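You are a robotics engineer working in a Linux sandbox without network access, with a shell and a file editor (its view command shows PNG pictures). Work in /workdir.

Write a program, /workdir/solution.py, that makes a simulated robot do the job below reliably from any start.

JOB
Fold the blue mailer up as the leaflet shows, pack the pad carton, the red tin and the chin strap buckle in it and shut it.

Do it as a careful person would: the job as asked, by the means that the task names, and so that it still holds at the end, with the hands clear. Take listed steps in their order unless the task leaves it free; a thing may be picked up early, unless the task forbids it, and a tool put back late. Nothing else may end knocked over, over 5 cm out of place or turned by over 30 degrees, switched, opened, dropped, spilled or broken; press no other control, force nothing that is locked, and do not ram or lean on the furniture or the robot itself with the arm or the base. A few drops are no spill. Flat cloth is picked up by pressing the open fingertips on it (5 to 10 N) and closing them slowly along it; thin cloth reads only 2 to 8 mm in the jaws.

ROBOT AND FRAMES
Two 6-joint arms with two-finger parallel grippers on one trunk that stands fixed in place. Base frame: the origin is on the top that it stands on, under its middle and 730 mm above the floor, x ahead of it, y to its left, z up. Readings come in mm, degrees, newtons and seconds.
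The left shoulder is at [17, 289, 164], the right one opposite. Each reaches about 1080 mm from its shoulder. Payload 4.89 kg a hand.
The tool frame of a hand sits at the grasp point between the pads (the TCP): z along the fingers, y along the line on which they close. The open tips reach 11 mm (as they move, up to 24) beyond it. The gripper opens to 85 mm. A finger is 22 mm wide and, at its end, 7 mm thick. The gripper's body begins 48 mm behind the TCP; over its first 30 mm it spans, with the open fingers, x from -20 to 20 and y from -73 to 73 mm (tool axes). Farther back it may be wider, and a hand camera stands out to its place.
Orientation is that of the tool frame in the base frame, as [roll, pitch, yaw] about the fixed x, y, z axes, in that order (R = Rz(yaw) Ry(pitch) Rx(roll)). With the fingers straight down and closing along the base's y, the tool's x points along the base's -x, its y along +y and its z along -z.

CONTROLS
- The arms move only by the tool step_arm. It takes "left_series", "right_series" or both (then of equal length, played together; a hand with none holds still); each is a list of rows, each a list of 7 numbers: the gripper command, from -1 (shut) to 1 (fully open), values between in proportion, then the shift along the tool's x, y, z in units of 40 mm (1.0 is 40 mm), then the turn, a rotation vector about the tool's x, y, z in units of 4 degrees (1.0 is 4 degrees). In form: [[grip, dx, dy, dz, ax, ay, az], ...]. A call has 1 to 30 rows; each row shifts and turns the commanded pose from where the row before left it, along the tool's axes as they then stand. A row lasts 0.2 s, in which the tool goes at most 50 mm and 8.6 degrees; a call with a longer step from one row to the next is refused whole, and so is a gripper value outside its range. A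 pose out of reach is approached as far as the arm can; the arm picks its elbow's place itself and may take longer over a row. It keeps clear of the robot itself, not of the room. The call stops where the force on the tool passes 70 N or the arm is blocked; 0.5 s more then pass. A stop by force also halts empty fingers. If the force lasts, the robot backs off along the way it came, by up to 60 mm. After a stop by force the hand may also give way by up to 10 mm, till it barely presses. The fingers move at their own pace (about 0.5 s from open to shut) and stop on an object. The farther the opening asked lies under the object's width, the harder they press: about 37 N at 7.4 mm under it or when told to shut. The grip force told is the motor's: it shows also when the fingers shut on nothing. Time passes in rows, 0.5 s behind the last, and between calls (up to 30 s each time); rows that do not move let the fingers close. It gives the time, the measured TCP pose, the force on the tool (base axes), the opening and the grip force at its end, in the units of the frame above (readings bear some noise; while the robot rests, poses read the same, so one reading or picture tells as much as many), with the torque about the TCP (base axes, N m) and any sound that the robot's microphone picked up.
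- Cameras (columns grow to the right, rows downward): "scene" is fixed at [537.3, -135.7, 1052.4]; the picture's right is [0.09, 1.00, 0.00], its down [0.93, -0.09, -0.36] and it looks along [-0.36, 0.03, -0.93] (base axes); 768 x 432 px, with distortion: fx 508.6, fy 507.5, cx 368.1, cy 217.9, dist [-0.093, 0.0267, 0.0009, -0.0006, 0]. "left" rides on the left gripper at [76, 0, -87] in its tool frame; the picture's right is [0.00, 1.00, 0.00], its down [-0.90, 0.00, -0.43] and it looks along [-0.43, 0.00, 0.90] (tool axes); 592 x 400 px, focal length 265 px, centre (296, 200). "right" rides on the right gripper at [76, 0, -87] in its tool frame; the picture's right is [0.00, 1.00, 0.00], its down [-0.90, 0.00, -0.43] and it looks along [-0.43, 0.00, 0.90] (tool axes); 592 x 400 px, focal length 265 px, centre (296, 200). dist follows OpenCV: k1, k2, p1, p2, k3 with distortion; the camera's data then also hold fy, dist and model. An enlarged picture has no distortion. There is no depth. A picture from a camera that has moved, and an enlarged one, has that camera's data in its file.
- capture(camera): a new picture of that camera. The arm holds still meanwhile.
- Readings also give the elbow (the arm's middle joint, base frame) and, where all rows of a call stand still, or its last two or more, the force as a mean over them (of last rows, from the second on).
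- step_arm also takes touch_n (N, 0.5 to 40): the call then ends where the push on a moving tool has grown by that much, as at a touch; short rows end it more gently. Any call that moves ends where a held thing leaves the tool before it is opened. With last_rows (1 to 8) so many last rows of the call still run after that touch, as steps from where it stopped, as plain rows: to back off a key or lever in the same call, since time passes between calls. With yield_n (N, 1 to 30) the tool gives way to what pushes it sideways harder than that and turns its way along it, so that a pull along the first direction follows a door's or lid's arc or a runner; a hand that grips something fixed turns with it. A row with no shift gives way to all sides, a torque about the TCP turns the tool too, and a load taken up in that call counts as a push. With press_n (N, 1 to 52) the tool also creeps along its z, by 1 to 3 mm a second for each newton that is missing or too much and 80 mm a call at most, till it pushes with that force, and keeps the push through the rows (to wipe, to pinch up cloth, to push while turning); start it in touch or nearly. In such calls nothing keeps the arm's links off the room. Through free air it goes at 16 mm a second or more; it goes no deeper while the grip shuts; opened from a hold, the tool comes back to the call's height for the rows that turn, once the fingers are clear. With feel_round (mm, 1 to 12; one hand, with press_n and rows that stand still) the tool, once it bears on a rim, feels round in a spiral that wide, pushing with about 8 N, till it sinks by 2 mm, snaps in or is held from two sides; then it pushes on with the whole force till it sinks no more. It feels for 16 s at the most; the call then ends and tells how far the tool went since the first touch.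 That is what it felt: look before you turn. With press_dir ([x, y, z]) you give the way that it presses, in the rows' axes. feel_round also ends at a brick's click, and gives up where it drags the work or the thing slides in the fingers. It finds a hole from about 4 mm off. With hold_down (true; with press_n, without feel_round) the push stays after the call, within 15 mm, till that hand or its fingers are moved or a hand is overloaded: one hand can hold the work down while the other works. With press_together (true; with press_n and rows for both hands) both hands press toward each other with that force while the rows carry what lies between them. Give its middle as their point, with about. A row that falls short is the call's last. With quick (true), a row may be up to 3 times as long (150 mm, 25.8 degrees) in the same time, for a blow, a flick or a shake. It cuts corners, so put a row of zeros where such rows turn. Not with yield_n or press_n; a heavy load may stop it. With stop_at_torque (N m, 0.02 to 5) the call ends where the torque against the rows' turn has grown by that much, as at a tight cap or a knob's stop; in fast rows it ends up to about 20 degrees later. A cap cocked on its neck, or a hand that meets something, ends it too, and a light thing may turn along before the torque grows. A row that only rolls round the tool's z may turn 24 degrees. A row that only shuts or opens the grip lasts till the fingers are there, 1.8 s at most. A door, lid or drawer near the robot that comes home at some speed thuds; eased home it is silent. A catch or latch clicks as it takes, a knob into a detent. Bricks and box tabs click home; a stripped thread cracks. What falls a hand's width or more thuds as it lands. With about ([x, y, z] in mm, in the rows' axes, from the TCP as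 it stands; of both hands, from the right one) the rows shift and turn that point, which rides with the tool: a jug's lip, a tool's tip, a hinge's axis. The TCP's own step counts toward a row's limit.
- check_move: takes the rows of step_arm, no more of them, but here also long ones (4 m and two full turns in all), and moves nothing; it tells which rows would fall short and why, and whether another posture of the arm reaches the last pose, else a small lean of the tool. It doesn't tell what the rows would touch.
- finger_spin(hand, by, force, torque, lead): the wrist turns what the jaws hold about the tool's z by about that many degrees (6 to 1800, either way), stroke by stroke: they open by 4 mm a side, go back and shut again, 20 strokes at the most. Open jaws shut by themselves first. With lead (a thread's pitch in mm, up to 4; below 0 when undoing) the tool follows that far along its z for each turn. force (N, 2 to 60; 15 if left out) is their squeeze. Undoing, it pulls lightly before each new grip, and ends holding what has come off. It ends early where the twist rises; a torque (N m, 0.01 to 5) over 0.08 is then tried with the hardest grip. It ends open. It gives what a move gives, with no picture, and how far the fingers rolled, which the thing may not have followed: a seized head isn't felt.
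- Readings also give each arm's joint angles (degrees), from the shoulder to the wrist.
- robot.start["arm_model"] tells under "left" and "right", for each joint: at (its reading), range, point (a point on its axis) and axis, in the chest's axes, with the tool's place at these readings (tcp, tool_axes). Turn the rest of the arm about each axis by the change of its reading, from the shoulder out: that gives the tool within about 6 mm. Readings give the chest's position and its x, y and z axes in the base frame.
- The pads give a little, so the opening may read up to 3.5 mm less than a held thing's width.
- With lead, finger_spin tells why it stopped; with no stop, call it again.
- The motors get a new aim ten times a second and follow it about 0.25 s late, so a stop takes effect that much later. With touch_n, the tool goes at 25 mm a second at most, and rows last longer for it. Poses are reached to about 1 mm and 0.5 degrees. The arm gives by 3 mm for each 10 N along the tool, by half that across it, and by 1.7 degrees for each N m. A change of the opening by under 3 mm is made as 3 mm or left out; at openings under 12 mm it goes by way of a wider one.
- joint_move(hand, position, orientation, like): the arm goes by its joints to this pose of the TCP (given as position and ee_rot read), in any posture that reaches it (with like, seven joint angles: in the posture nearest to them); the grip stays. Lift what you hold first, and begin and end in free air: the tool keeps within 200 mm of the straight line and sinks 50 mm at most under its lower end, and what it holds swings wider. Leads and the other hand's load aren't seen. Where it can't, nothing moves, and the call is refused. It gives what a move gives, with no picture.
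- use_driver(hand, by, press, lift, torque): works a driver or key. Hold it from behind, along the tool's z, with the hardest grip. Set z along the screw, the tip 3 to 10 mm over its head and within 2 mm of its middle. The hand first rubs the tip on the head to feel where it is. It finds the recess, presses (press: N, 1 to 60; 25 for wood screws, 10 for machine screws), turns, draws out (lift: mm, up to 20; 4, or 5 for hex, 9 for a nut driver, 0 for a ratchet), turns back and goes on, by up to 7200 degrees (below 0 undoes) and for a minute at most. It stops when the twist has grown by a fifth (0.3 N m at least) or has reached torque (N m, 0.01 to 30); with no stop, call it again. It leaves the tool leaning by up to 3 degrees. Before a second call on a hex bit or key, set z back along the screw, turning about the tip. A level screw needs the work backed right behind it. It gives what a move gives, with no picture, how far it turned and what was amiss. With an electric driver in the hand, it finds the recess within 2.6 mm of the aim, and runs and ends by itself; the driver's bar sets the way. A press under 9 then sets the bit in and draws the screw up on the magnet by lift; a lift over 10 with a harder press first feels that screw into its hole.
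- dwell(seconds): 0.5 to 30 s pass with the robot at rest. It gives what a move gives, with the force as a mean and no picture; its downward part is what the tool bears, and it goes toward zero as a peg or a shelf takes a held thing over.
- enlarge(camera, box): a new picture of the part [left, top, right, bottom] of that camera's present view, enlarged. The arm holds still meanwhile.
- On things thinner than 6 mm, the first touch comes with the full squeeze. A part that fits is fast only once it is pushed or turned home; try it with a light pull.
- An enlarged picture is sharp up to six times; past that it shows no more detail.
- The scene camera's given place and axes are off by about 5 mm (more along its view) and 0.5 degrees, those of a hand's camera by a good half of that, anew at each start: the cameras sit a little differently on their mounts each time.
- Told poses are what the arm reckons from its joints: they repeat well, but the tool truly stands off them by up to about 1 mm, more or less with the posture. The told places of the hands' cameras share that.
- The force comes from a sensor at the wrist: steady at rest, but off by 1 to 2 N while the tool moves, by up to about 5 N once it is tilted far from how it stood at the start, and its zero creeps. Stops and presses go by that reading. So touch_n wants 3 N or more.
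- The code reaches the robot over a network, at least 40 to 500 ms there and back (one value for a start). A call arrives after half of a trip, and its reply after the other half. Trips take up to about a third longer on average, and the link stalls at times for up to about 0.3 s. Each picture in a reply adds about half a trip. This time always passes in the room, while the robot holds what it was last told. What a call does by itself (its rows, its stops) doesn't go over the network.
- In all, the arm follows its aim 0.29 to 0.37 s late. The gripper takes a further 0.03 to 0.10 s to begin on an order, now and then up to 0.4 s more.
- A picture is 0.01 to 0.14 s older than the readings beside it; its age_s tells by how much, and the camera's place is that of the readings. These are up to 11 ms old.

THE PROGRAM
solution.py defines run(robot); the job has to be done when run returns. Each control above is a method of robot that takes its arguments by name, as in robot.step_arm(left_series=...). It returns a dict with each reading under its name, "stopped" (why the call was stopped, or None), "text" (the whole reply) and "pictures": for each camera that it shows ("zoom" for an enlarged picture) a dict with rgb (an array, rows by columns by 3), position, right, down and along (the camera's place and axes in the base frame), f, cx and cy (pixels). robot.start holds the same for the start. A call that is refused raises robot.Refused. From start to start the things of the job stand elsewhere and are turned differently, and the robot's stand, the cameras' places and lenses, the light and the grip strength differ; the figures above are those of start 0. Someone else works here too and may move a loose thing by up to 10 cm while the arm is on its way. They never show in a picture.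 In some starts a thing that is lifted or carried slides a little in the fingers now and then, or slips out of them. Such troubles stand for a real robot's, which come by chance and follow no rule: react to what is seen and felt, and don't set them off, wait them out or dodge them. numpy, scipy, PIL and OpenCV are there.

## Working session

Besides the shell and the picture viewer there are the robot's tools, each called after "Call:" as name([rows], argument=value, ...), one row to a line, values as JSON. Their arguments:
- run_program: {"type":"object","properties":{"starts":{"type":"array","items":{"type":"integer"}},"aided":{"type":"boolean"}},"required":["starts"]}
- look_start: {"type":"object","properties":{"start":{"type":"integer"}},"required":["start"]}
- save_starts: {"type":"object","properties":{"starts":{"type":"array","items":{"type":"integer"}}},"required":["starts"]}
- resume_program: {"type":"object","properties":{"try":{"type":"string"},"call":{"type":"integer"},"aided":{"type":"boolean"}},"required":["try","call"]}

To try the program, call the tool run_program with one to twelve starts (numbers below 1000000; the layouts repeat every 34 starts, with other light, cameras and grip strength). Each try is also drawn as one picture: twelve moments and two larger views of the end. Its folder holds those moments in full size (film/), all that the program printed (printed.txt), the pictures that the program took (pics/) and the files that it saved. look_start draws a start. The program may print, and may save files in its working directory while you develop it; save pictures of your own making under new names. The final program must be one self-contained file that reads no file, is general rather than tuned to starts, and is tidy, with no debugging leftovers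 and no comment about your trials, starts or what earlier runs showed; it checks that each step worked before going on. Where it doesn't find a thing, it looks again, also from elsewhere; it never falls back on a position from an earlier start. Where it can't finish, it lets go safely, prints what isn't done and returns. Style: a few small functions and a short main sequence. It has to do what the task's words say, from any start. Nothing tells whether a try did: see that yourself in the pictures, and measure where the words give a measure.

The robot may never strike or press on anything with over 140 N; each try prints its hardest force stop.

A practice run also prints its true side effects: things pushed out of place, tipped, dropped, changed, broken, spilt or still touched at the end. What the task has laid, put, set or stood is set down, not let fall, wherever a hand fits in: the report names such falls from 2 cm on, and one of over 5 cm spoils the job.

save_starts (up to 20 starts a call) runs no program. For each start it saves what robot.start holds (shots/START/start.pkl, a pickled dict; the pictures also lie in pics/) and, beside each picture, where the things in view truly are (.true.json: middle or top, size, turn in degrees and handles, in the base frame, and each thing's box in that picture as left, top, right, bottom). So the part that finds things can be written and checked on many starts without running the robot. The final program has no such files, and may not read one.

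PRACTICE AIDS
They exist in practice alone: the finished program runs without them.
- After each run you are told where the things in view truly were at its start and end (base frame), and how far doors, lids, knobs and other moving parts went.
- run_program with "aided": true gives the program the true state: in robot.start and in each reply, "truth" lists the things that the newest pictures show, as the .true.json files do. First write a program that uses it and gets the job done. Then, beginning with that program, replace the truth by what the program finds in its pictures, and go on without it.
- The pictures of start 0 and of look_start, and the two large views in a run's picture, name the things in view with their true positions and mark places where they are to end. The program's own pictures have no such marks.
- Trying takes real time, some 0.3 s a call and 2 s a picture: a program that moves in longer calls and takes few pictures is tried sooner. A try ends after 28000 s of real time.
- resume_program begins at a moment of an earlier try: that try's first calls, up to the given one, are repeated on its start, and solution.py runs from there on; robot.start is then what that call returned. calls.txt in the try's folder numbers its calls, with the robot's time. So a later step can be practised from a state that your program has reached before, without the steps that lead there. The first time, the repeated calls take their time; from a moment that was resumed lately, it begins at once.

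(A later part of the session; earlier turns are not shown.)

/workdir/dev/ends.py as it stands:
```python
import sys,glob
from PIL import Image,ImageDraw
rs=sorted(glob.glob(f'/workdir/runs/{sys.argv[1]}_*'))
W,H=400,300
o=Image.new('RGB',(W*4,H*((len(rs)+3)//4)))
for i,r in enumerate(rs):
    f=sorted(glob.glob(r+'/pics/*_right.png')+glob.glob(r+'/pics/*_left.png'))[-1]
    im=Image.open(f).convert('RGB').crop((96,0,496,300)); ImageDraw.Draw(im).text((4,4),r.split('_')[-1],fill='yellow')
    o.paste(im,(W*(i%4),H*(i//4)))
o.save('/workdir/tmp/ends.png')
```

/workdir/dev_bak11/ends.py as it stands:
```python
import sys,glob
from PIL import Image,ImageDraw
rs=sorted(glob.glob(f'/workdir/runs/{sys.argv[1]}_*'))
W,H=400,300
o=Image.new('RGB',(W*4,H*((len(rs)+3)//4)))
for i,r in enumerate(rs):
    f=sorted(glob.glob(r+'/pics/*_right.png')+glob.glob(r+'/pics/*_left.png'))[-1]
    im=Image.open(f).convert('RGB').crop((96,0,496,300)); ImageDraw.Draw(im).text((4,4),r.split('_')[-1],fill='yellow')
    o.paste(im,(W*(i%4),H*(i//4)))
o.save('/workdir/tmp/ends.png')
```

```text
truly, at the start (base frame, mm): blue mailer middle [161.0, 23.0, 2.0], turned 84.0 degrees; pad carton middle [20.0, -285.0, 9.0], turned 103.0 degrees; blue mailer inside top [157.0, 23.0, 3.0], turned 84.0 degrees; red tin middle [179.0, 269.0, 9.0], turned 63.0 degrees; chin strap buckle middle [105.0, 258.0, 8.0], turned 74.0 degrees; vice jaw middle [380.0, 602.0, 240.0], slid to -0.0 (shut 0.0, open 80.0); vice screw bar middle [380.0, 528.0, 216.0], turned to -0.0 degrees (shut 0.0, open 200.0); masking tape middle [615.0, 888.0, 183.0], turned -90.0 degrees; blue mailer front wall middle [248.0, 14.0, 2.0], turned to 0.0 degrees (shut 90.0, open 0.0); blue mailer left front ear middle [236.0,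 -100.0, 2.0], turned to -0.0 degrees (shut 90.0, open 0.0)
truly, at the end (base frame, mm): blue mailer middle [260.0, -51.0, 2.0], turned -76.0 degrees; pad carton middle [278.0, -97.0, 12.0], turned -158.0 degrees; blue mailer inside top [264.0, -50.0, 3.0], turned -76.0 degrees; red tin middle [265.0, 11.0, 12.0], turned -122.0 degrees; chin strap buckle middle [248.0, -41.0, 11.0], turned 15.0 degrees; vice screw bar middle [380.0, 528.0, 216.0], turned to -0.0 degrees (shut 0.0, open 200.0); vice jaw middle [380.0, 602.0, 240.0], slid to -0.0 (shut 0.0, open 80.0); blue mailer right wall top middle [282.0, -138.0, 65.0], turned to 86.3 degrees (shut 90.0, open 0.0); blue mailer right outer wall middle [283.0, -141.0, 33.0], turned to 89.6 degrees (shut 90.0, open 0.0); blue mailer right lid wing middle [281.0, -129.0, 39.0], turned to 91.2 degrees (shut 90.0, open 0.0); blue mailer right inner wall middle [281.0, -134.0, 34.0], turned to 93.0 degrees (shut 90.0, open 0.0); blue mailer right front ear middle [251.0, -146.0, 32.0], turned to 89.5 degrees (shut 90.0, open 0.0); blue mailer lid middle [260.0, -51.0, 62.0], turned to 91.5 degrees (shut 90.0, open 0.0); blue mailer back wall middle [314.0, -37.0, 33.0], turned to 90.9 degrees (shut 90.0, open 0.0); blue mailer left wall top middle [238.0, 37.0, 65.0], turned to 88.3 degrees (shut 90.0, open 0.0); blue mailer tuck flap middle [208.0, -64.0, 32.0], turned to 88.1 degrees (shut 90.0, open 0.0)
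truly, parts that move: vice jaw slides from 0 (shut) to 80 (open) mm: -0 at the start, -0 to -0 on the way, -0 at the end; vice screw bar turns from 0 (shut) to 200 (open) degrees: -0 at the start, -0 to -0 on the way, -0 at the end; blue mailer front wall turns from 90 (shut) to 0 (open) degrees: 0 at the start, 0 to 145.7 on the way, 89.4 at the end; blue mailer left front ear turns from 90 (shut) to 0 (open) degrees: -0 at the start, -25.7 to 143.8 on the way, 89.5 at the end; blue mailer right front ear turns from 90 (shut) to 0 (open) degrees: -0 at the start, -25.7 to 147.5 on the way, 89.5 at the end; blue mailer right outer wall turns from 90 (shut) to 0 (open) degrees: -0 at the start, -0 to 90.8 on the way, 89.6 at the end; blue mailer right wall top turns from 90 (shut) to 0 (open) degrees: 0 at the start, 0 to 93.1 on the way, 86.3 at the end; blue mailer right inner wall turns from 90 (shut) to 0 (open) degrees: 0 at the start, 0 to 109.6 on the way, 93 at the end
The mailer is folded, packed and shut.

start 472: the program ran to its end; ended at 995 s after 394 calls; force stops 0; side effects: none; picture: runs/091_start472/film.png
truly, at the start (base frame, mm): blue mailer middle [173.0, 13.0, 2.0], turned 98.0 degrees; pad carton middle [11.0, -234.0, 9.0], turned -52.0 degrees; blue mailer inside top [169.0, 13.0, 3.0], turned 98.0 degrees; chin strap buckle middle [227.0, 290.0, 8.0], turned -59.0 degrees; vice screw bar middle [380.0, 528.0, 216.0], turned to -0.0 degrees (shut 0.0, open 200.0); vice jaw middle [380.0, 602.0, 240.0], slid to -0.0 (shut 0.0, open 80.0); blue mailer left front ear middle [275.0, -89.0, 2.0], turned to -0.0 degrees (shut 90.0, open 0.0); blue mailer front wall middle [260.0, 25.0, 2.0], turned to 0.0 degrees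 (shut 90.0, open 0.0); sanding block middle [710.0, 728.0, 185.0], turned -6.0 degrees; blue mailer right front ear middle [243.0, 139.0, 2.0], turned to -0.0 degrees (shut 90.0, open 0.0); blue mailer left outer wall middle [190.0, -111.0, 2.0], turned to -0.0 degrees (shut 90.0, open 0.0); blue mailer left wall top middle [195.0, -145.0, 2.0], turned to 0.0 degrees (shut 90.0, open 0.0); blue mailer left inner wall middle [200.0, -179.0, 2.0], turned to 0.0 degrees (shut 90.0, open 0.0)
truly, at the end (base frame, mm): blue mailer middle [258.0, -52.0, 2.0], turned -76.0 degrees; pad carton middle [271.0, -102.0, 12.0], turned 18.0 degrees; blue mailer inside top [262.0, -51.0, 3.0], turned -76.0 degrees; red tin middle [266.0, 9.0, 12.0], turned 38.0 degrees; chin strap buckle middle [251.0, -42.0, 11.0], turned -165.0 degrees; vice screw bar middle [380.0, 528.0, 216.0], turned to -0.0 degrees (shut 0.0, open 200.0); blue mailer right wall top middle [280.0, -139.0, 65.0], turned to 89.1 degrees (shut 90.0, open 0.0); vice jaw middle [380.0, 602.0, 240.0], slid to -0.0 (shut 0.0, open 80.0); blue mailer right outer wall middle [281.0, -142.0, 33.0], turned to 89.6 degrees (shut 90.0, open 0.0); blue mailer right lid wing middle [279.0, -131.0, 39.0], turned to 90.8 degrees (shut 90.0, open 0.0); blue mailer right inner wall middle [279.0, -136.0, 34.0], turned to 90.3 degrees (shut 90.0, open 0.0); blue mailer right front ear middle [249.0, -147.0, 32.0], turned to 89.5 degrees (shut 90.0, open 0.0); blue mailer lid middle [259.0, -52.0, 62.0], turned to 91.5 degrees (shut 90.0, open 0.0); blue mailer back wall middle [313.0, -38.0, 33.0], turned to 90.9 degrees (shut 90.0, open 0.0); blue mailer left wall top middle [237.0, 36.0, 65.0], turned to 87.7 degrees (shut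 90.0, open 0.0); blue mailer tuck flap middle [206.0, -64.0, 32.0], turned to 88.1 degrees (shut 90.0, open 0.0)
truly, parts that move: vice screw bar turns from 0 (shut) to 200 (open) degrees: -0 at the start, -0 to -0 on the way, -0 at the end; vice jaw slides from 0 (shut) to 80 (open) mm: -0 at the start, -0 to -0 on the way, -0 at the end; blue mailer left front ear turns from 90 (shut) to 0 (open) degrees: -0 at the start, -25.1 to 144.9 on the way, 89.5 at the end; blue mailer front wall turns from 90 (shut) to 0 (open) degrees: 0 at the start, 0 to 145.5 on the way, 89.4 at the end; blue mailer right front ear turns from 90 (shut) to 0 (open) degrees: -0 at the start, -25.1 to 144.9 on the way, 89.5 at the end; blue mailer left outer wall turns from 90 (shut) to 0 (open) degrees: -0 at the start, -0 to 90.4 on the way, 89.6 at the end; blue mailer left wall top turns from 90 (shut) to 0 (open) degrees: 0 at the start, -0.7 to 99.5 on the way, 87.7 at the end; blue mailer left inner wall turns from 90 (shut) to 0 (open) degrees: 0 at the start, 0 to 108.6 on the way, 91.6 at the end
The mailer is folded, packed and shut.

start 476: the program ran to its end; ended at 1154 s after 424 calls; force stops 0; side effects: none; picture: runs/091_start476/film.png
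truly, at the start (base frame, mm): blue mailer middle [175.0, -87.0, 2.0], turned 60.0 degrees; pad carton middle [214.0, -429.0, 9.0], turned 128.0 degrees; blue mailer inside top [171.0, -85.0, 3.0], turned 60.0 degrees; red tin middle [255.0, 253.0, 9.0], turned 139.0 degrees; chin strap buckle middle [161.0, 295.0, 8.0], turned -29.0 degrees; vice screw bar middle [380.0, 428.0, 216.0], turned to -0.0 degrees (shut 0.0, open 200.0); vice jaw middle [380.0, 503.0, 240.0], slid to -0.0 (shut 0.0, open 80.0); blue mailer right inner wall middle [272.0, 81.0, 2.0], turned to 0.0 degrees (shut 90.0, open 0.0); blue mailer right wall top middle [255.0, 51.0, 2.0], turned to 0.0 degrees (shut 90.0, open 0.0); blue mailer right front ear middle [307.0, -31.0, 2.0], turned to -0.0 degrees (shut 90.0, open 0.0)
truly, at the end (base frame, mm): blue mailer middle [258.0, -51.0, 2.0], turned -76.0 degrees; pad carton middle [271.0, -101.0, 12.0], turned 19.0 degrees; blue mailer inside top [261.0, -50.0, 3.0], turned -76.0 degrees; red tin middle [266.0, 8.0, 12.0], turned -52.0 degrees; chin strap buckle middle [248.0, -41.0, 11.0], turned -165.0 degrees; vice screw bar middle [380.0, 428.0, 216.0], turned to -0.0 degrees (shut 0.0, open 200.0); vice jaw middle [380.0, 503.0, 240.0], slid to -0.0 (shut 0.0, open 80.0); blue mailer right wall top middle [279.0, -139.0, 65.0], turned to 87.4 degrees (shut 90.0, open 0.0); blue mailer right outer wall middle [280.0, -142.0, 33.0], turned to 89.6 degrees (shut 90.0, open 0.0); blue mailer right lid wing middle [278.0, -130.0, 39.0], turned to 90.8 degrees (shut 90.0, open 0.0); blue mailer right inner wall middle [278.0, -135.0, 34.0], turned to 92.0 degrees (shut 90.0, open 0.0); blue mailer right front ear middle [249.0, -146.0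, 32.0], turned to 89.5 degrees (shut 90.0, open 0.0); blue mailer lid middle [258.0, -51.0, 62.0], turned to 91.5 degrees (shut 90.0, open 0.0); blue mailer back wall middle [312.0, -37.0, 33.0], turned to 90.9 degrees (shut 90.0, open 0.0); blue mailer left wall top middle [236.0, 36.0, 65.0], turned to 87.3 degrees (shut 90.0, open 0.0); blue mailer tuck flap middle [205.0, -64.0, 32.0], turned to 88.1 degrees (shut 90.0, open 0.0)
truly, parts that move: vice screw bar turns from 0 (shut) to 200 (open) degrees: -0 at the start, -0 to -0 on the way, -0 at the end; vice jaw slides from 0 (shut) to 80 (open) mm: -0 at the start, -0 to -0 on the way, -0 at the end; blue mailer right inner wall turns from 90 (shut) to 0 (open) degrees: 0 at the start, 0 to 108.7 on the way, 92 at the end; blue mailer right wall top turns from 90 (shut) to 0 (open) degrees: 0 at the start, 0 to 99.2 on the way, 87.4 at the end; blue mailer right front ear turns from 90 (shut) to 0 (open) degrees: -0 at the start, -27.4 to 145.4 on the way, 89.5 at the end; blue mailer right outer wall turns from 90 (shut) to 0 (open) degrees: -0 at the start, -0 to 90.4 on the way, 89.6 at the end; blue mailer right back ear turns from 90 (shut) to 0 (open) degrees: 0 at the start, -41.6 to 144.9 on the way, 89.5 at the end; blue mailer right lid wing turns from 90 (shut) to 0 (open) degrees: 0 at the start, -1.5 to 155.3 on the way, 90.8 at the end
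The mailer is folded, packed and shut.

start 477: the program ran to its end; ended at 1039 s after 419 calls; force stops 0; side effects: none; picture: runs/091_start477/film.png
truly, at the start (base frame, mm): blue mailer middle [194.0, -33.0, 2.0], turned 75.0 degrees; pad carton middle [13.0, -264.0, 9.0], turned -53.0 degrees; blue mailer inside top [191.0, -31.0, 3.0], turned 75.0 degrees; chin strap buckle middle [277.0, 378.0, 8.0], turned 140.0 degrees; vice screw bar middle [380.0, 528.0, 216.0], turned to -0.0 degrees (shut 0.0, open 200.0); vice jaw middle [380.0, 602.0, 240.0], slid to -0.0 (shut 0.0, open 80.0); blue mailer right front ear middle [308.0, 56.0, 2.0], turned to -0.0 degrees (shut 90.0, open 0.0); blue mailer front wall middle [279.0, -55.0, 2.0], turned to 0.0 degrees (shut 90.0, open 0.0); blue mailer left front ear middle [248.0, -166.0, 2.0], turned to -0.0 degrees (shut 90.0, open 0.0); blue mailer right outer wall middle [227.0, 88.0, 2.0], turned to -0.0 degrees (shut 90.0, open 0.0); blue mailer right wall top middle [236.0, 122.0, 2.0], turned to 0.0 degrees (shut 90.0, open 0.0); blue mailer right inner wall middle [245.0, 155.0, 2.0], turned to 0.0 degrees (shut 90.0, open 0.0); blue mailer left outer wall middle [162.0, -153.0, 2.0], turned to -0.0 degrees (shut 90.0, open 0.0)
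truly, at the end (base frame, mm): blue mailer middle [260.0, -51.0, 2.0], turned -76.0 degrees; pad carton middle [273.0, -102.0, 12.0], turned 20.0 degrees; blue mailer inside top [264.0, -50.0, 3.0], turned -76.0 degrees; red tin middle [267.0, 12.0, 12.0], turned -49.0 degrees; chin strap buckle middle [252.0, -37.0, 11.0], turned 15.0 degrees; vice screw bar middle [380.0, 528.0, 216.0], turned to -0.0 degrees (shut 0.0, open 200.0); blue mailer right wall top middle [282.0, -138.0, 65.0], turned to 88.9 degrees (shut 90.0, open 0.0); vice jaw middle [380.0, 602.0, 240.0], slid to -0.0 (shut 0.0, open 80.0); blue mailer right outer wall middle [283.0, -142.0, 33.0], turned to 89.6 degrees (shut 90.0, open 0.0); blue mailer right lid wing middle [281.0, -130.0, 39.0], turned to 89.9 degrees (shut 90.0, open 0.0); blue mailer right inner wall middle [281.0, -135.0, 34.0], turned to 90.5 degrees (shut 90.0, open 0.0); blue mailer right front ear middle [251.0, -146.0, 32.0], turned to 89.5 degrees (shut 90.0, open 0.0); blue mailer lid middle [261.0, -51.0, 62.0], turned to 91.5 degrees (shut 90.0, open 0.0); blue mailer back wall middle [315.0, -37.0, 33.0], turned to 90.9 degrees (shut 90.0, open 0.0); blue mailer left wall top middle [239.0, 37.0, 65.0], turned to 88.8 degrees (shut 90.0, open 0.0); blue mailer tuck flap middle [208.0, -64.0, 32.0], turned to 88.1 degrees (shut 90.0, open 0.0)
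truly, parts that move: vice screw bar turns from 0 (shut) to 200 (open) degrees: -0 at the start, -0 to -0 on the way, -0 at the end; vice jaw slides from 0 (shut) to 80 (open) mm: -0 at the start, -0 to -0 on the way, -0 at the end; blue mailer right front ear turns from 90 (shut) to 0 (open) degrees: -0 at the start, -27.2 to 145.5 on the way, 89.5 at the end; blue mailer front wall turns from 90 (shut) to 0 (open) degrees: 0 at the start, 0 to 146.3 on the way, 89.4 at the end; blue mailer left front ear turns from 90 (shut) to 0 (open) degrees: -0 at the start, -27.2 to 145.9 on the way, 89.5 at the end; blue mailer right outer wall turns from 90 (shut) to 0 (open) degrees: -0 at the start, -0 to 90.6 on the way, 89.6 at the end; blue mailer right wall top turns from 90 (shut) to 0 (open) degrees: 0 at the start, 0 to 97.9 on the way, 88.9 at the end; blue mailer right inner wall turns from 90 (shut) to 0 (open) degrees: 0 at the start, 0 to 110.6 on the way, 90.5 at the end
The mailer is folded, packed and shut.

start 479: the program ran to its end; ended at 1081 s after 411 calls; force stops 0; side effects: none; picture: runs/091_start479/film.png
truly, at the start (base frame, mm): blue mailer middle [253.0, -30.0, 2.0], turned 91.0 degrees; pad carton middle [-5.0, -256.0, 9.0], turned 95.0 degrees; blue mailer inside top [249.0, -31.0, 3.0], turned 91.0 degrees; red tin middle [170.0, 230.0, 9.0], turned -98.0 degrees; chin strap buckle middle [241.0, 331.0, 8.0], turned -136.0 degrees; vice screw bar middle [380.0, 528.0, 216.0], turned to -0.0 degrees (shut 0.0, open 200.0); blue mailer left front ear middle [342.0, -143.0, 2.0], turned to -0.0 degrees (shut 90.0, open 0.0); blue mailer front wall middle [341.0, -28.0, 2.0], turned to -0.0 degrees (shut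 90.0, open 0.0); blue mailer left wall top middle [257.0, -190.0, 2.0], turned to 0.0 degrees (shut 90.0, open 0.0); blue mailer left outer wall middle [256.0, -155.0, 2.0], turned to -0.0 degrees (shut 90.0, open 0.0); blue mailer left inner wall middle [258.0, -224.0, 2.0], turned to 0.0 degrees (shut 90.0, open 0.0); sanding block middle [710.0, 728.0, 185.0], turned -6.0 degrees; blue mailer right front ear middle [337.0, 87.0, 2.0], turned to -0.0 degrees (shut 90.0, open 0.0)
truly, at the end (base frame, mm): blue mailer middle [267.0, -51.0, 2.0], turned -76.0 degrees; pad carton middle [279.0, -103.0, 12.0], turned -162.0 degrees; blue mailer inside top [271.0, -50.0, 3.0], turned -76.0 degrees; red tin middle [275.0, 10.0, 12.0], turned -161.0 degrees; chin strap buckle middle [256.0, -42.0, 11.0], turned 15.0 degrees; blue mailer right wall top middle [289.0, -139.0, 65.0], turned to 88.8 degrees (shut 90.0, open 0.0); blue mailer right outer wall middle [289.0, -142.0, 33.0], turned to 89.6 degrees (shut 90.0, open 0.0); blue mailer right lid wing middle [288.0, -130.0, 39.0], turned to 90.5 degrees (shut 90.0, open 0.0); blue mailer right inner wall middle [288.0, -135.0, 34.0], turned to 90.6 degrees (shut 90.0, open 0.0); blue mailer right front ear middle [258.0, -146.0, 32.0], turned to 89.5 degrees (shut 90.0, open 0.0); blue mailer lid middle [267.0, -51.0, 62.0], turned to 91.5 degrees (shut 90.0, open 0.0); blue mailer back wall middle [321.0, -38.0, 33.0], turned to 90.9 degrees (shut 90.0, open 0.0); blue mailer left wall top middle [245.0, 37.0, 65.0], turned to 89.6 degrees (shut 90.0, open 0.0); blue mailer tuck flap middle [215.0, -64.0, 32.0], turned to 88.1 degrees (shut 90.0, open 0.0); blue mailer front wall middle [212.0, -65.0, 33.0], turned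 to 89.3 degrees (shut 90.0, open 0.0); blue mailer left outer wall middle [244.0, 40.0, 33.0], turned to 89.6 degrees (shut 90.0, open 0.0)
truly, parts that move: vice screw bar turns from 0 (shut) to 200 (open) degrees: -0 at the start, -0 to -0 on the way, -0 at the end; blue mailer left front ear turns from 90 (shut) to 0 (open) degrees: -0 at the start, -25.7 to 146.3 on the way, 89.5 at the end; blue mailer front wall turns from 90 (shut) to 0 (open) degrees: -0 at the start, -0 to 145.7 on the way, 89.3 at the end; blue mailer left wall top turns from 90 (shut) to 0 (open) degrees: 0 at the start, -0.8 to 99.4 on the way, 89.6 at the end; blue mailer left outer wall turns from 90 (shut) to 0 (open) degrees: -0 at the start, -0.1 to 90.4 on the way, 89.6 at the end; blue mailer left inner wall turns from 90 (shut) to 0 (open) degrees: 0 at the start, 0 to 99.3 on the way, 89.8 at the end; blue mailer right front ear turns from 90 (shut) to 0 (open) degrees: -0 at the start, -25.7 to 145.5 on the way, 89.5 at the end; blue mailer right inner wall turns from 90 (shut) to 0 (open) degrees: 0 at the start, 0 to 110 on the way, 90.6 at the end
The mailer is folded, packed and shut.

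start 481: the program ran to its end; ended at 1088 s after 441 calls; force stops 0; side effects: none; picture: runs/091_start481/film.png
truly, at the start (base frame, mm): blue mailer middle [225.0, 10.0, 2.0], turned 103.0 degrees; pad carton middle [142.0, -269.0, 9.0], turned 165.0 degrees; blue mailer inside top [221.0, 9.0, 3.0], turned 103.0 degrees; red tin middle [64.0, 159.0, 9.0], turned 12.0 degrees; chin strap buckle middle [266.0, 283.0, 8.0], turned -141.0 degrees; vice screw bar middle [380.0, 528.0, 216.0], turned to -0.0 degrees (shut 0.0, open 200.0); vice jaw middle [380.0, 603.0, 240.0], slid to -0.0 (shut 0.0, open 80.0); sanding block middle [710.0, 728.0, 185.0], turned -6.0 degrees; blue mailer left front ear middle [336.0, -82.0, 2.0], turned to -0.0 degrees (shut 90.0, open 0.0); blue mailer left inner wall middle [269.0, -179.0, 2.0], turned to 0.0 degrees (shut 90.0, open 0.0); blue mailer left wall top middle [261.0, -145.0, 2.0], turned to 0.0 degrees (shut 90.0, open 0.0); blue mailer left outer wall middle [253.0, -112.0, 2.0], turned to -0.0 degrees (shut 90.0, open 0.0); blue mailer front wall middle [311.0, 30.0, 2.0], turned to 0.0 degrees (shut 90.0, open 0.0)
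truly, at the end (base frame, mm): blue mailer middle [261.0, -51.0, 2.0], turned -76.0 degrees; pad carton middle [278.0, -98.0, 12.0], turned 21.0 degrees; blue mailer inside top [265.0, -50.0, 3.0], turned -76.0 degrees; red tin middle [269.0, 10.0, 12.0], turned -161.0 degrees; chin strap buckle middle [251.0, -41.0, 11.0], turned -164.0 degrees; blue mailer right wall top middle [283.0, -138.0, 65.0], turned to 88.3 degrees (shut 90.0, open 0.0); vice jaw middle [380.0, 603.0, 240.0], slid to -0.0 (shut 0.0, open 80.0); blue mailer right outer wall middle [284.0, -141.0, 33.0], turned to 89.6 degrees (shut 90.0, open 0.0); blue mailer right lid wing middle [282.0, -130.0, 39.0], turned to 90.4 degrees (shut 90.0, open 0.0); blue mailer right inner wall middle [282.0, -134.0, 34.0], turned to 91.0 degrees (shut 90.0, open 0.0); blue mailer right front ear middle [252.0, -146.0, 32.0], turned to 89.5 degrees (shut 90.0, open 0.0); blue mailer lid middle [261.0, -50.0, 62.0], turned to 91.5 degrees (shut 90.0, open 0.0); blue mailer back wall middle [315.0, -37.0, 33.0], turned to 90.9 degrees (shut 90.0, open 0.0); blue mailer left wall top middle [239.0, 37.0, 65.0], turned to 86.9 degrees (shut 90.0, open 0.0); blue mailer tuck flap middle [209.0, -64.0, 32.0], turned to 88.1 degrees (shut 90.0, open 0.0); blue mailer front wall middle [206.0, -65.0, 33.0], turned to 89.3 degrees (shut 90.0, open 0.0)
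truly, parts that move: vice screw bar turns from 0 (shut) to 200 (open) degrees: -0 at the start, -0 to -0 on the way, -0 at the end; vice jaw slides from 0 (shut) to 80 (open) mm: -0 at the start, -0 to -0 on the way, -0 at the end; blue mailer left front ear turns from 90 (shut) to 0 (open) degrees: -0 at the start, -24.7 to 145.6 on the way, 89.5 at the end; blue mailer left inner wall turns from 90 (shut) to 0 (open) degrees: 0 at the start, 0 to 109.8 on the way, 92.4 at the end; blue mailer left wall top turns from 90 (shut) to 0 (open) degrees: 0 at the start, -0.8 to 99.5 on the way, 86.9 at the end; blue mailer left outer wall turns from 90 (shut) to 0 (open) degrees: -0 at the start, -0 to 90.4 on the way, 89.6 at the end; blue mailer front wall turns from 90 (shut) to 0 (open) degrees: 0 at the start, 0 to 145.4 on the way, 89.3 at the end; blue mailer right front ear turns from 90 (shut) to 0 (open) degrees: -0 at the start, -24.7 to 144.8 on the way, 89.5 at the end
The mailer is folded, packed and shut.

start 482: the program ran to its end; ended at 1068 s after 454 calls; force stops 0; side effects: none; picture: runs/091_start482/film.png
truly, at the start (base frame, mm): blue mailer middle [264.0, 57.0, 2.0], turned 92.0 degrees; pad carton middle [83.0, -261.0, 9.0], turned 36.0 degrees; blue mailer inside top [260.0, 57.0, 3.0], turned 92.0 degrees; red tin middle [129.0, 285.0, 9.0], turned 4.0 degrees; chin strap buckle middle [63.0, 272.0, 8.0], turned -91.0 degrees; masking tape middle [615.0, 888.0, 183.0], turned -90.0 degrees; vice jaw middle [380.0, 602.0, 240.0], slid to -0.0 (shut 0.0, open 80.0); blue mailer left front ear middle [354.0, -55.0, 2.0], turned to -0.0 degrees (shut 90.0, open 0.0); blue mailer front wall middle [352.0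, 60.0, 2.0], turned to -0.0 degrees (shut 90.0, open 0.0); blue mailer left outer wall middle [268.0, -68.0, 2.0], turned to -0.0 degrees (shut 90.0, open 0.0); blue mailer left wall top middle [269.0, -102.0, 2.0], turned to 0.0 degrees (shut 90.0, open 0.0); vice screw bar middle [380.0, 528.0, 216.0], turned to -0.0 degrees (shut 0.0, open 200.0); blue mailer right front ear middle [347.0, 175.0, 2.0], turned to -0.0 degrees (shut 90.0, open 0.0); blue mailer left inner wall middle [270.0, -137.0, 2.0], turned to 0.0 degrees (shut 90.0, open 0.0); blue mailer right outer wall middle [260.0, 182.0, 2.0], turned to -0.0 degrees (shut 90.0, open 0.0); blue mailer left back ear middle [181.0, -60.0, 2.0], turned to 0.0 degrees (shut 90.0, open 0.0)
truly, at the end (base frame, mm): blue mailer middle [260.0, -49.0, 2.0], turned -76.0 degrees; pad carton middle [277.0, -97.0, 12.0], turned -160.0 degrees; blue mailer inside top [264.0, -49.0, 3.0], turned -76.0 degrees; red tin middle [269.0, 9.0, 12.0], turned 162.0 degrees; chin strap buckle middle [250.0, -39.0, 11.0], turned -166.0 degrees; vice screw bar middle [380.0, 528.0, 216.0], turned to -0.0 degrees (shut 0.0, open 200.0); vice jaw middle [380.0, 602.0, 240.0], slid to -0.0 (shut 0.0, open 80.0); blue mailer right wall top middle [282.0, -137.0, 65.0], turned to 88.5 degrees (shut 90.0, open 0.0); blue mailer right outer wall middle [283.0, -140.0, 33.0], turned to 89.6 degrees (shut 90.0, open 0.0); blue mailer right lid wing middle [281.0, -129.0, 39.0], turned to 89.9 degrees (shut 90.0, open 0.0); blue mailer right inner wall middle [281.0, -133.0, 34.0], turned to 90.8 degrees (shut 90.0, open 0.0); blue mailer right front ear middle [251.0, -145.0, 32.0], turned to 89.5 degrees (shut 90.0, open 0.0); blue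 mailer lid middle [261.0, -49.0, 62.0], turned to 91.5 degrees (shut 90.0, open 0.0); blue mailer back wall middle [315.0, -36.0, 33.0], turned to 90.9 degrees (shut 90.0, open 0.0); blue mailer left wall top middle [239.0, 38.0, 65.0], turned to 86.6 degrees (shut 90.0, open 0.0); blue mailer tuck flap middle [208.0, -62.0, 32.0], turned to 88.1 degrees (shut 90.0, open 0.0)
truly, parts that move: vice jaw slides from 0 (shut) to 80 (open) mm: -0 at the start, -0 to -0 on the way, -0 at the end; blue mailer left front ear turns from 90 (shut) to 0 (open) degrees: -0 at the start, -24.7 to 144.3 on the way, 89.5 at the end; blue mailer front wall turns from 90 (shut) to 0 (open) degrees: -0 at the start, -0 to 145.4 on the way, 89.3 at the end; blue mailer left outer wall turns from 90 (shut) to 0 (open) degrees: -0 at the start, -0 to 90.4 on the way, 89.6 at the end; blue mailer left wall top turns from 90 (shut) to 0 (open) degrees: 0 at the start, -0.8 to 99.5 on the way, 86.6 at the end; vice screw bar turns from 0 (shut) to 200 (open) degrees: -0 at the start, -0 to -0 on the way, -0 at the end; blue mailer right front ear turns from 90 (shut) to 0 (open) degrees: -0 at the start, -24.7 to 143.8 on the way, 89.5 at the end; blue mailer left inner wall turns from 90 (shut) to 0 (open) degrees: 0 at the start, 0 to 107.5 on the way, 92.8 at the end
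The mailer is folded, packed and shut.

start 483: the program ran to its end; ended at 1228 s after 459 calls; force stops 0; side effects: none; picture: runs/091_start483/film.png
truly, at the start (base frame, mm): blue mailer middle [163.0, -19.0, 2.0], turned 77.0 degrees; pad carton middle [116.0, -305.0, 9.0], turned 159.0 degrees; blue mailer inside top [159.0, -18.0, 3.0], turned 77.0 degrees; red tin middle [106.0, 224.0, 9.0], turned 50.0 degrees; chin strap buckle middle [332.0, 166.0, 8.0], turned 38.0 degrees; vice screw bar middle [380.0, 528.0, 216.0], turned to -0.0 degrees (shut 0.0, open 200.0)
truly, at the end (base frame, mm): blue mailer middle [260.0, -51.0, 2.0], turned -76.0 degrees; pad carton middle [275.0, -101.0, 12.0], turned 19.0 degrees; blue mailer inside top [264.0, -50.0, 3.0], turned -76.0 degrees; red tin middle [269.0, 9.0, 12.0], turned -13.0 degrees; chin strap buckle middle [250.0, -42.0, 11.0], turned 15.0 degrees; vice screw bar middle [380.0, 528.0, 216.0], turned to -0.0 degrees (shut 0.0, open 200.0); blue mailer right wall top middle [282.0, -138.0, 65.0], turned to 88.5 degrees (shut 90.0, open 0.0); vice jaw middle [380.0, 602.0, 240.0], slid to -0.0 (shut 0.0, open 80.0); blue mailer right outer wall middle [283.0, -141.0, 33.0], turned to 89.6 degrees (shut 90.0, open 0.0); blue mailer right lid wing middle [281.0, -130.0, 39.0], turned to 90.8 degrees (shut 90.0, open 0.0); blue mailer right inner wall middle [281.0, -135.0, 34.0], turned to 90.8 degrees (shut 90.0, open 0.0); blue mailer right front ear middle [251.0, -146.0, 32.0], turned to 89.5 degrees (shut 90.0, open 0.0); blue mailer lid middle [261.0, -51.0, 62.0], turned to 91.5 degrees (shut 90.0, open 0.0); blue mailer back wall middle [314.0, -37.0, 33.0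], turned to 90.9 degrees (shut 90.0, open 0.0); blue mailer left wall top middle [238.0, 37.0, 65.0], turned to 88.6 degrees (shut 90.0, open 0.0); blue mailer tuck flap middle [208.0, -64.0, 32.0], turned to 88.1 degrees (shut 90.0, open 0.0)
truly, parts that move: vice screw bar turns from 0 (shut) to 200 (open) degrees: -0 at the start, -0 to -0 on the way, -0 at the end; blue mailer right front ear turns from 90 (shut) to 0 (open) degrees: -0 at the start, -25.9 to 143.2 on the way, 89.5 at the end; blue mailer right inner wall turns from 90 (shut) to 0 (open) degrees: 0 at the start, 0 to 109.8 on the way, 90.8 at the end; blue mailer right wall top turns from 90 (shut) to 0 (open) degrees: 0 at the start, 0 to 99.3 on the way, 88.5 at the end; blue mailer right outer wall turns from 90 (shut) to 0 (open) degrees: -0 at the start, -0 to 90.4 on the way, 89.6 at the end; blue mailer right back ear turns from 90 (shut) to 0 (open) degrees: 0 at the start, -41.9 to 146.5 on the way, 89.5 at the end; blue mailer front wall turns from 90 (shut) to 0 (open) degrees: 0 at the start, 0 to 145.8 on the way, 89.3 at the end; blue mailer back wall turns from 90 (shut) to 0 (open) degrees: -0 at the start, -0.2 to 151.5 on the way, 90.9 at the end
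The mailer is folded, packed and shut.

start 488: the program ran to its end; ended at 1073 s after 429 calls; force stops 0; side effects: none; picture: runs/091_start488/film.png
truly, at the start (base frame, mm): blue mailer middle [210.0, 54.0, 2.0], turned 118.0 degrees; pad carton middle [127.0, -238.0, 9.0], turned -128.0 degrees; blue mailer inside top [207.0, 52.0, 3.0], turned 118.0 degrees; red tin middle [213.0, 283.0, 9.0], turned 141.0 degrees; chin strap buckle middle [37.0, 292.0, 8.0], turned -39.0 degrees; vice jaw middle [380.0, 552.0, 240.0], slid to -0.0 (shut 0.0, open 80.0); vice screw bar middle [380.0, 478.0, 216.0], turned to -0.0 degrees (shut 0.0, open 200.0); sanding block middle [710.0, 678.0, 185.0], turned -6.0 degrees; blue mailer left front ear middle [340.0, -8.0, 2.0], turned to -0.0 degrees (shut 90.0, open 0.0); masking tape middle [615.0, 838.0, 183.0], turned -90.0 degrees; blue mailer left inner wall middle [300.0, -118.0, 2.0], turned to 0.0 degrees (shut 90.0, open 0.0); blue mailer left wall top middle [284.0, -88.0, 2.0], turned to 0.0 degrees (shut 90.0, open 0.0); blue mailer left outer wall middle [268.0, -57.0, 2.0], turned to -0.0 degrees (shut 90.0, open 0.0); blue mailer front wall middle [288.0, 95.0, 2.0], turned to 0.0 degrees (shut 90.0, open 0.0); left finishing bench drawer middle [671.0, 746.0, 48.0], slid to 0.0 (shut 0.0, open 415.0); blue mailer left back ear middle [187.0, -88.0, 2.0], turned to 0.0 degrees (shut 90.0, open 0.0)
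truly, at the end (base frame, mm): blue mailer middle [265.0, -52.0, 2.0], turned -76.0 degrees; pad carton middle [282.0, -100.0, 12.0], turned 20.0 degrees; blue mailer inside top [269.0, -52.0, 3.0], turned -76.0 degrees; red tin middle [272.0, 8.0, 12.0], turned -28.0 degrees; chin strap buckle middle [253.0, -43.0, 11.0], turned -164.0 degrees; vice screw bar middle [380.0, 478.0, 216.0], turned to -0.0 degrees (shut 0.0, open 200.0); vice jaw middle [380.0, 552.0, 240.0], slid to -0.0 (shut 0.0, open 80.0); blue mailer right wall top middle [287.0, -140.0, 65.0], turned to 89.2 degrees (shut 90.0, open 0.0); blue mailer right outer wall middle [288.0, -143.0, 33.0], turned to 89.6 degrees (shut 90.0, open 0.0); blue mailer right lid wing middle [286.0, -131.0, 39.0], turned to 91.3 degrees (shut 90.0, open 0.0); blue mailer right inner wall middle [286.0, -136.0, 34.0], turned to 90.1 degrees (shut 90.0, open 0.0); blue mailer right front ear middle [256.0, -148.0, 32.0], turned to 89.5 degrees (shut 90.0, open 0.0); blue mailer lid middle [266.0, -52.0, 62.0], turned to 91.5 degrees (shut 90.0, open 0.0); blue mailer back wall middle [319.0, -39.0, 33.0], turned to 90.9 degrees (shut 90.0, open 0.0); blue mailer left wall top middle [243.0, 35.0, 65.0], turned to 88.6 degrees (shut 90.0, open 0.0); blue mailer tuck flap middle [213.0, -65.0, 32.0], turned to 88.1 degrees (shut 90.0, open 0.0)
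truly, parts that move: vice jaw slides from 0 (shut) to 80 (open) mm: -0 at the start, -0 to -0 on the way, -0 at the end; vice screw bar turns from 0 (shut) to 200 (open) degrees: -0 at the start, -0 to -0 on the way, -0 at the end; blue mailer left front ear turns from 90 (shut) to 0 (open) degrees: -0 at the start, -21.6 to 143.4 on the way, 89.5 at the end; blue mailer left inner wall turns from 90 (shut) to 0 (open) degrees: 0 at the start, 0 to 109.1 on the way, 90.8 at the end; blue mailer left wall top turns from 90 (shut) to 0 (open) degrees: 0 at the start, -0.7 to 99.5 on the way, 88.6 at the end; blue mailer left outer wall turns from 90 (shut) to 0 (open) degrees: -0 at the start, -0 to 90.4 on the way, 89.6 at the end; blue mailer front wall turns from 90 (shut) to 0 (open) degrees: 0 at the start, 0 to 144.3 on the way, 89.3 at the end; left finishing bench drawer slides from 0 (shut) to 415 (open) mm: 0 at the start, 0 to 0 on the way, 0 at the end
The mailer is folded, packed and shut.
```

```bash
cd /workdir && python3 dev/ends.py 091 && cat runs/091_*/printed.txt | sort | uniq -c
```

```text
     12 The mailer is folded, packed and shut.
```

View /workdir/tmp/ends.png

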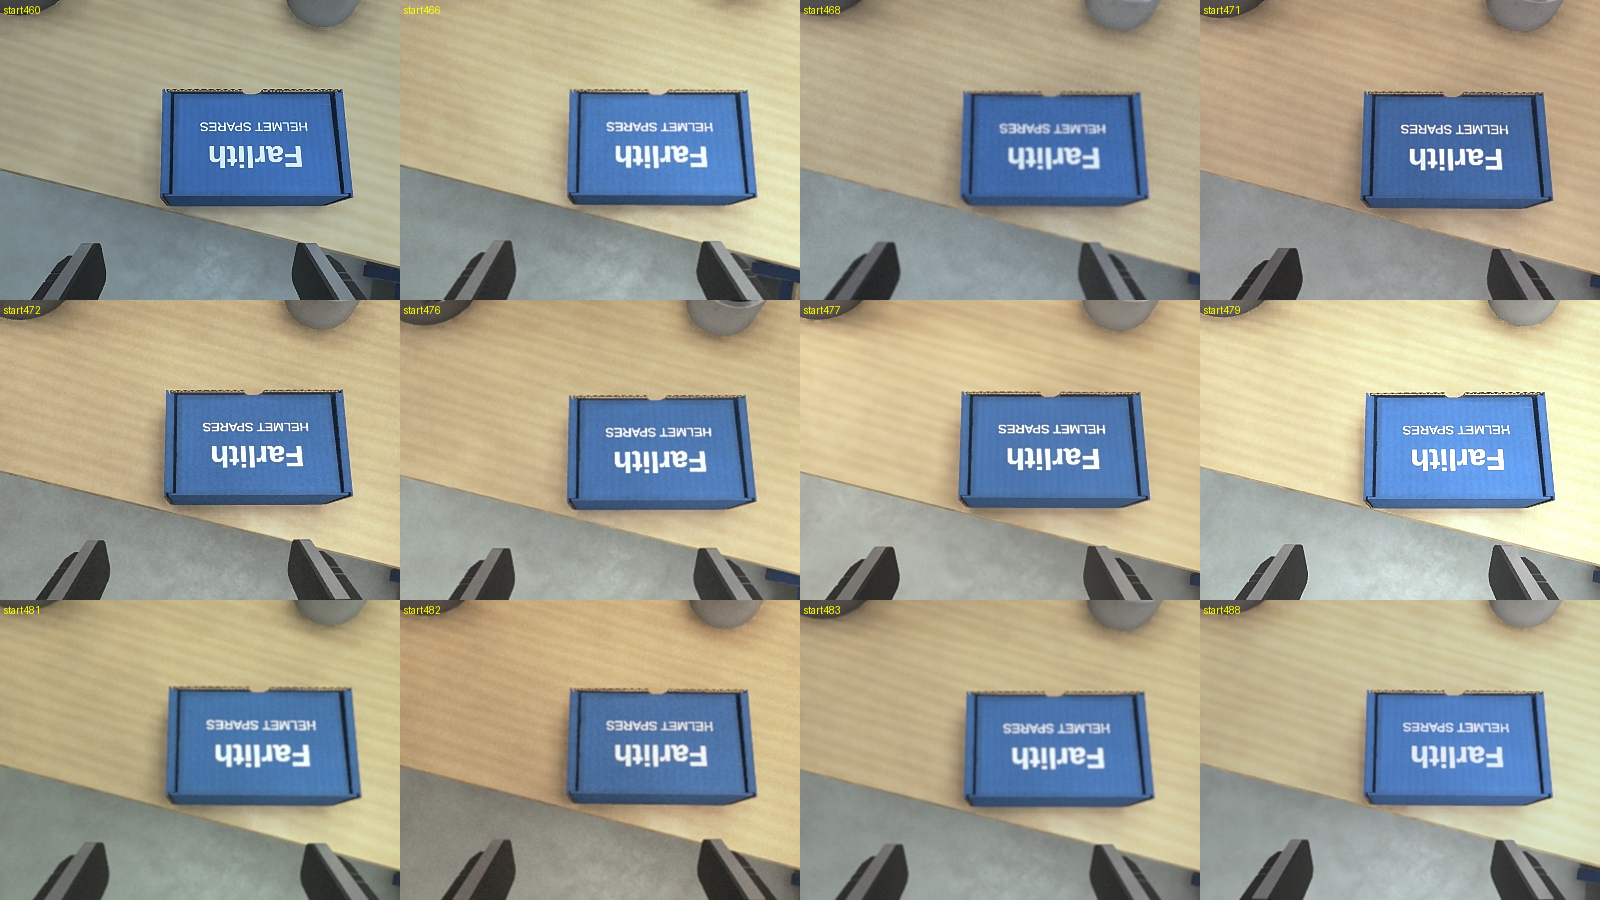

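Call:
run_program(starts=[521,555,469,470,473,474,475,478,480,484,485,486])

```text
start 521: the program ran to its end; ended at 1243 s after 488 calls; force stops 0; side effects: none; picture: runs/092_start521/film.png
truly, at the start (base frame, mm): blue mailer middle [223.0, -59.0, 2.0], turned 55.0 degrees; pad carton middle [171.0, -344.0, 9.0], turned 164.0 degrees; blue mailer inside top [220.0, -57.0, 3.0], turned 55.0 degrees; red tin middle [260.0, 231.0, 9.0], turned 159.0 degrees; chin strap buckle middle [26.0, 236.0, 8.0], turned -45.0 degrees; vice screw bar middle [380.0, 428.0, 216.0], turned to -0.0 degrees (shut 0.0, open 200.0); vice jaw middle [380.0, 502.0, 240.0], slid to -0.0 (shut 0.0, open 80.0); blue mailer right inner wall middle [334.0, 101.0, 2.0], turned to 0.0 degrees (shut 90.0, open 0.0); blue mailer right wall top middle [314.0, 72.0, 2.0], turned to 0.0 degrees (shut 90.0, open 0.0); blue mailer right front ear middle [360.0, -14.0, 2.0], turned to -0.0 degrees (shut 90.0, open 0.0); blue mailer right outer wall middle [295.0, 44.0, 2.0], turned to -0.0 degrees (shut 90.0, open 0.0)
truly, at the end (base frame, mm): blue mailer middle [262.0, -51.0, 2.0], turned -76.0 degrees; pad carton middle [275.0, -100.0, 12.0], turned 18.0 degrees; blue mailer inside top [266.0, -50.0, 3.0], turned -76.0 degrees; red tin middle [274.0, 10.0, 12.0], turned -31.0 degrees; chin strap buckle middle [252.0, -41.0, 11.0], turned -165.0 degrees; vice screw bar middle [380.0, 428.0, 216.0], turned to -0.0 degrees (shut 0.0, open 200.0); vice jaw middle [380.0, 502.0, 240.0], slid to -0.0 (shut 0.0, open 80.0); blue mailer right wall top middle [284.0, -138.0, 65.0], turned to 86.5 degrees (shut 90.0, open 0.0); blue mailer right outer wall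 middle [285.0, -142.0, 33.0], turned to 89.6 degrees (shut 90.0, open 0.0); blue mailer right lid wing middle [283.0, -130.0, 39.0], turned to 91.2 degrees (shut 90.0, open 0.0); blue mailer right inner wall middle [283.0, -135.0, 34.0], turned to 92.9 degrees (shut 90.0, open 0.0); blue mailer right front ear middle [253.0, -146.0, 32.0], turned to 89.5 degrees (shut 90.0, open 0.0); blue mailer lid middle [263.0, -51.0, 62.0], turned to 91.5 degrees (shut 90.0, open 0.0); blue mailer back wall middle [316.0, -37.0, 33.0], turned to 90.9 degrees (shut 90.0, open 0.0); blue mailer left wall top middle [240.0, 37.0, 65.0], turned to 86.7 degrees (shut 90.0, open 0.0); blue mailer tuck flap middle [210.0, -64.0, 32.0], turned to 88.1 degrees (shut 90.0, open 0.0)
truly, parts that move: vice screw bar turns from 0 (shut) to 200 (open) degrees: -0 at the start, -0 to -0 on the way, -0 at the end; vice jaw slides from 0 (shut) to 80 (open) mm: -0 at the start, -0 to -0 on the way, -0 at the end; blue mailer right inner wall turns from 90 (shut) to 0 (open) degrees: 0 at the start, 0 to 110.6 on the way, 92.9 at the end; blue mailer right wall top turns from 90 (shut) to 0 (open) degrees: 0 at the start, 0 to 98 on the way, 86.5 at the end; blue mailer right front ear turns from 90 (shut) to 0 (open) degrees: -0 at the start, -27.9 to 148.7 on the way, 89.5 at the end; blue mailer right outer wall turns from 90 (shut) to 0 (open) degrees: -0 at the start, -0 to 90.5 on the way, 89.6 at the end; blue mailer left front ear turns from 90 (shut) to 0 (open) degrees: -0 at the start, -27.9 to 144.6 on the way, 89.5 at the end; blue mailer front wall turns from 90 (shut) to 0 (open) degrees: 0 at the start, 0 to 146.6 on the way, 89.3 at the end
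Interrupted: right hand out of reach, approached as far as the arm can: row 2 (row 2: the arm would meet the robot's body; short by 11.0 mm and 0.0 degrees)
Interrupted: right hand out of reach, approached as far as the arm can: row 2 (row 2: the arm would meet the robot's body; short by 11.0 mm and 0.0 degrees)
The mailer is folded, packed and shut.

start 555: the program ran to its end; ended at 1379 s after 582 calls; force stops 0; side effects: none; picture: runs/092_start555/film.png
truly, at the start (base frame, mm): blue mailer middle [223.0, -59.0, 2.0], turned 55.0 degrees; pad carton middle [171.0, -344.0, 9.0], turned 164.0 degrees; blue mailer inside top [220.0, -57.0, 3.0], turned 55.0 degrees; red tin middle [260.0, 231.0, 9.0], turned 159.0 degrees; chin strap buckle middle [26.0, 236.0, 8.0], turned -45.0 degrees; vice screw bar middle [380.0, 428.0, 216.0], turned to -0.0 degrees (shut 0.0, open 200.0); left finishing bench drawer middle [671.0, 696.0, 48.0], slid to 0.0 (shut 0.0, open 415.0)
truly, at the end (base frame, mm): blue mailer middle [261.0, -51.0, 2.0], turned -76.0 degrees; pad carton middle [270.0, -103.0, 12.0], turned 18.0 degrees; blue mailer inside top [265.0, -50.0, 3.0], turned -76.0 degrees; red tin middle [269.0, 8.0, 12.0], turned -32.0 degrees; chin strap buckle middle [250.0, -41.0, 11.0], turned -165.0 degrees; blue mailer right wall top middle [282.0, -139.0, 65.0], turned to 87.4 degrees (shut 90.0, open 0.0); blue mailer right outer wall middle [283.0, -142.0, 33.0], turned to 89.6 degrees (shut 90.0, open 0.0); blue mailer right lid wing middle [281.0, -130.0, 39.0], turned to 91.4 degrees (shut 90.0, open 0.0); blue mailer right inner wall middle [281.0, -135.0, 34.0], turned to 91.9 degrees (shut 90.0, open 0.0);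 blue mailer right front ear middle [251.0, -146.0, 32.0], turned to 89.5 degrees (shut 90.0, open 0.0); blue mailer lid middle [261.0, -51.0, 62.0], turned to 91.5 degrees (shut 90.0, open 0.0); blue mailer back wall middle [315.0, -38.0, 33.0], turned to 90.9 degrees (shut 90.0, open 0.0); blue mailer left wall top middle [239.0, 37.0, 65.0], turned to 85.9 degrees (shut 90.0, open 0.0); blue mailer tuck flap middle [209.0, -64.0, 32.0], turned to 88.1 degrees (shut 90.0, open 0.0); blue mailer front wall middle [206.0, -65.0, 33.0], turned to 89.4 degrees (shut 90.0, open 0.0); blue mailer left outer wall middle [239.0, 40.0, 33.0], turned to 89.6 degrees (shut 90.0, open 0.0)
truly, parts that move: vice screw bar turns from 0 (shut) to 200 (open) degrees: -0 at the start, -0 to -0 on the way, -0 at the end; left finishing bench drawer slides from 0 (shut) to 415 (open) mm: 0 at the start, 0 to 0 on the way, 0 at the end; blue mailer right inner wall turns from 90 (shut) to 0 (open) degrees: 0 at the start, 0 to 109.6 on the way, 91.9 at the end; blue mailer right wall top turns from 90 (shut) to 0 (open) degrees: 0 at the start, 0 to 98.7 on the way, 87.4 at the end; blue mailer right outer wall turns from 90 (shut) to 0 (open) degrees: -0 at the start, -0 to 90.4 on the way, 89.6 at the end; blue mailer left front ear turns from 90 (shut) to 0 (open) degrees: -0 at the start, -27.9 to 144.4 on the way, 89.5 at the end; blue mailer front wall turns from 90 (shut) to 0 (open) degrees: 0 at the start, 0 to 146.6 on the way, 89.4 at the end; blue mailer right back ear turns from 90 (shut) to 0 (open) degrees: 0 at the start, -46.8 to 146 on the way, 89.5 at the end
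Interrupted: stopped in row 17 (right hand): the held thing left the tool; the commanded pose is now the measured one
Interrupted: the side wall has not creased
Interrupted: right hand out of reach, approached as far as the arm can: row 2 (row 2: the arm would meet the robot's body; short by 15.0 mm and 0.0 degrees)
Interrupted: right hand out of reach, approached as far as the arm can: row 2 (row 2: the arm would meet the robot's body; short by 12.0 mm and 0.0 degrees)
Interrupted: right hand out of reach, approached as far as the arm can: row 2 (row 2: the arm would meet the robot's body; short by 9.0 mm and 0.0 degrees)
The mailer is folded, packed and shut.

start 469: the program ran to its end; ended at 1099 s after 423 calls; force stops 0; side effects: none; picture: runs/092_start469/film.png
truly, at the start (base frame, mm): blue mailer middle [246.0, -157.0, 2.0], turned 55.0 degrees; pad carton middle [273.0, -511.0, 9.0], turned -122.0 degrees; blue mailer inside top [242.0, -155.0, 3.0], turned 55.0 degrees; red tin middle [198.0, 167.0, 9.0], turned 121.0 degrees; chin strap buckle middle [104.0, 205.0, 8.0], turned -42.0 degrees; blue mailer right inner wall middle [358.0, 2.0, 2.0], turned to 0.0 degrees (shut 90.0, open 0.0); blue mailer right front ear middle [383.0, -113.0, 2.0], turned to -0.0 degrees (shut 90.0, open 0.0); blue mailer right wall top middle [338.0, -26.0, 2.0], turned to 0.0 degrees (shut 90.0, open 0.0); blue mailer right outer wall middle [318.0, -55.0, 2.0], turned to -0.0 degrees (shut 90.0, open 0.0); blue mailer right back ear middle [241.0, -13.0, 2.0], turned to 0.0 degrees (shut 90.0, open 0.0); blue mailer front wall middle [317.0, -208.0, 2.0], turned to 0.0 degrees (shut 90.0, open 0.0); blue mailer back wall middle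 [174.0, -106.0, 2.0], turned to -0.0 degrees (shut 90.0, open 0.0); blue mailer right lid wing middle [163.0, 30.0, 2.0], turned to 0.0 degrees (shut 90.0, open 0.0); vice screw bar middle [430.0, 378.0, 216.0], turned to -0.0 degrees (shut 0.0, open 200.0); blue mailer left front ear middle [250.0, -301.0, 2.0], turned to -0.0 degrees (shut 90.0, open 0.0); blue mailer lid middle [103.0, -57.0, 2.0], turned to -0.0 degrees (shut 90.0, open 0.0)
truly, at the end (base frame, mm): blue mailer middle [309.0, -50.0, 2.0], turned -76.0 degrees; pad carton middle [322.0, -100.0, 12.0], turned 20.0 degrees; blue mailer inside top [312.0, -49.0, 3.0], turned -76.0 degrees; red tin middle [313.0, 11.0, 12.0], turned -29.0 degrees; chin strap buckle middle [298.0, -41.0, 11.0], turned -164.0 degrees; vice screw bar middle [430.0, 378.0, 216.0], turned to -0.0 degrees (shut 0.0, open 200.0); blue mailer right wall top middle [330.0, -138.0, 65.0], turned to 88.1 degrees (shut 90.0, open 0.0); blue mailer right outer wall middle [331.0, -141.0, 33.0], turned to 89.6 degrees (shut 90.0, open 0.0); blue mailer right lid wing middle [329.0, -129.0, 39.0], turned to 91.4 degrees (shut 90.0, open 0.0); blue mailer right inner wall middle [330.0, -134.0, 34.0], turned to 91.2 degrees (shut 90.0, open 0.0); blue mailer right front ear middle [300.0, -145.0, 32.0], turned to 89.5 degrees (shut 90.0, open 0.0); blue mailer lid middle [309.0, -50.0, 62.0], turned to 91.5 degrees (shut 90.0, open 0.0); blue mailer left wall top middle [287.0, 37.0, 65.0], turned to 89.5 degrees (shut 90.0, open 0.0); blue mailer back wall middle [363.0, -37.0, 33.0], turned to 90.9 degrees (shut 90.0, open 0.0); blue mailer tuck flap middle [256.0, -63.0, 32.0], turned to 88.1 degrees (shut 90.0, open 0.0);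 blue mailer front wall middle [253.0, -64.0, 33.0], turned to 89.3 degrees (shut 90.0, open 0.0)
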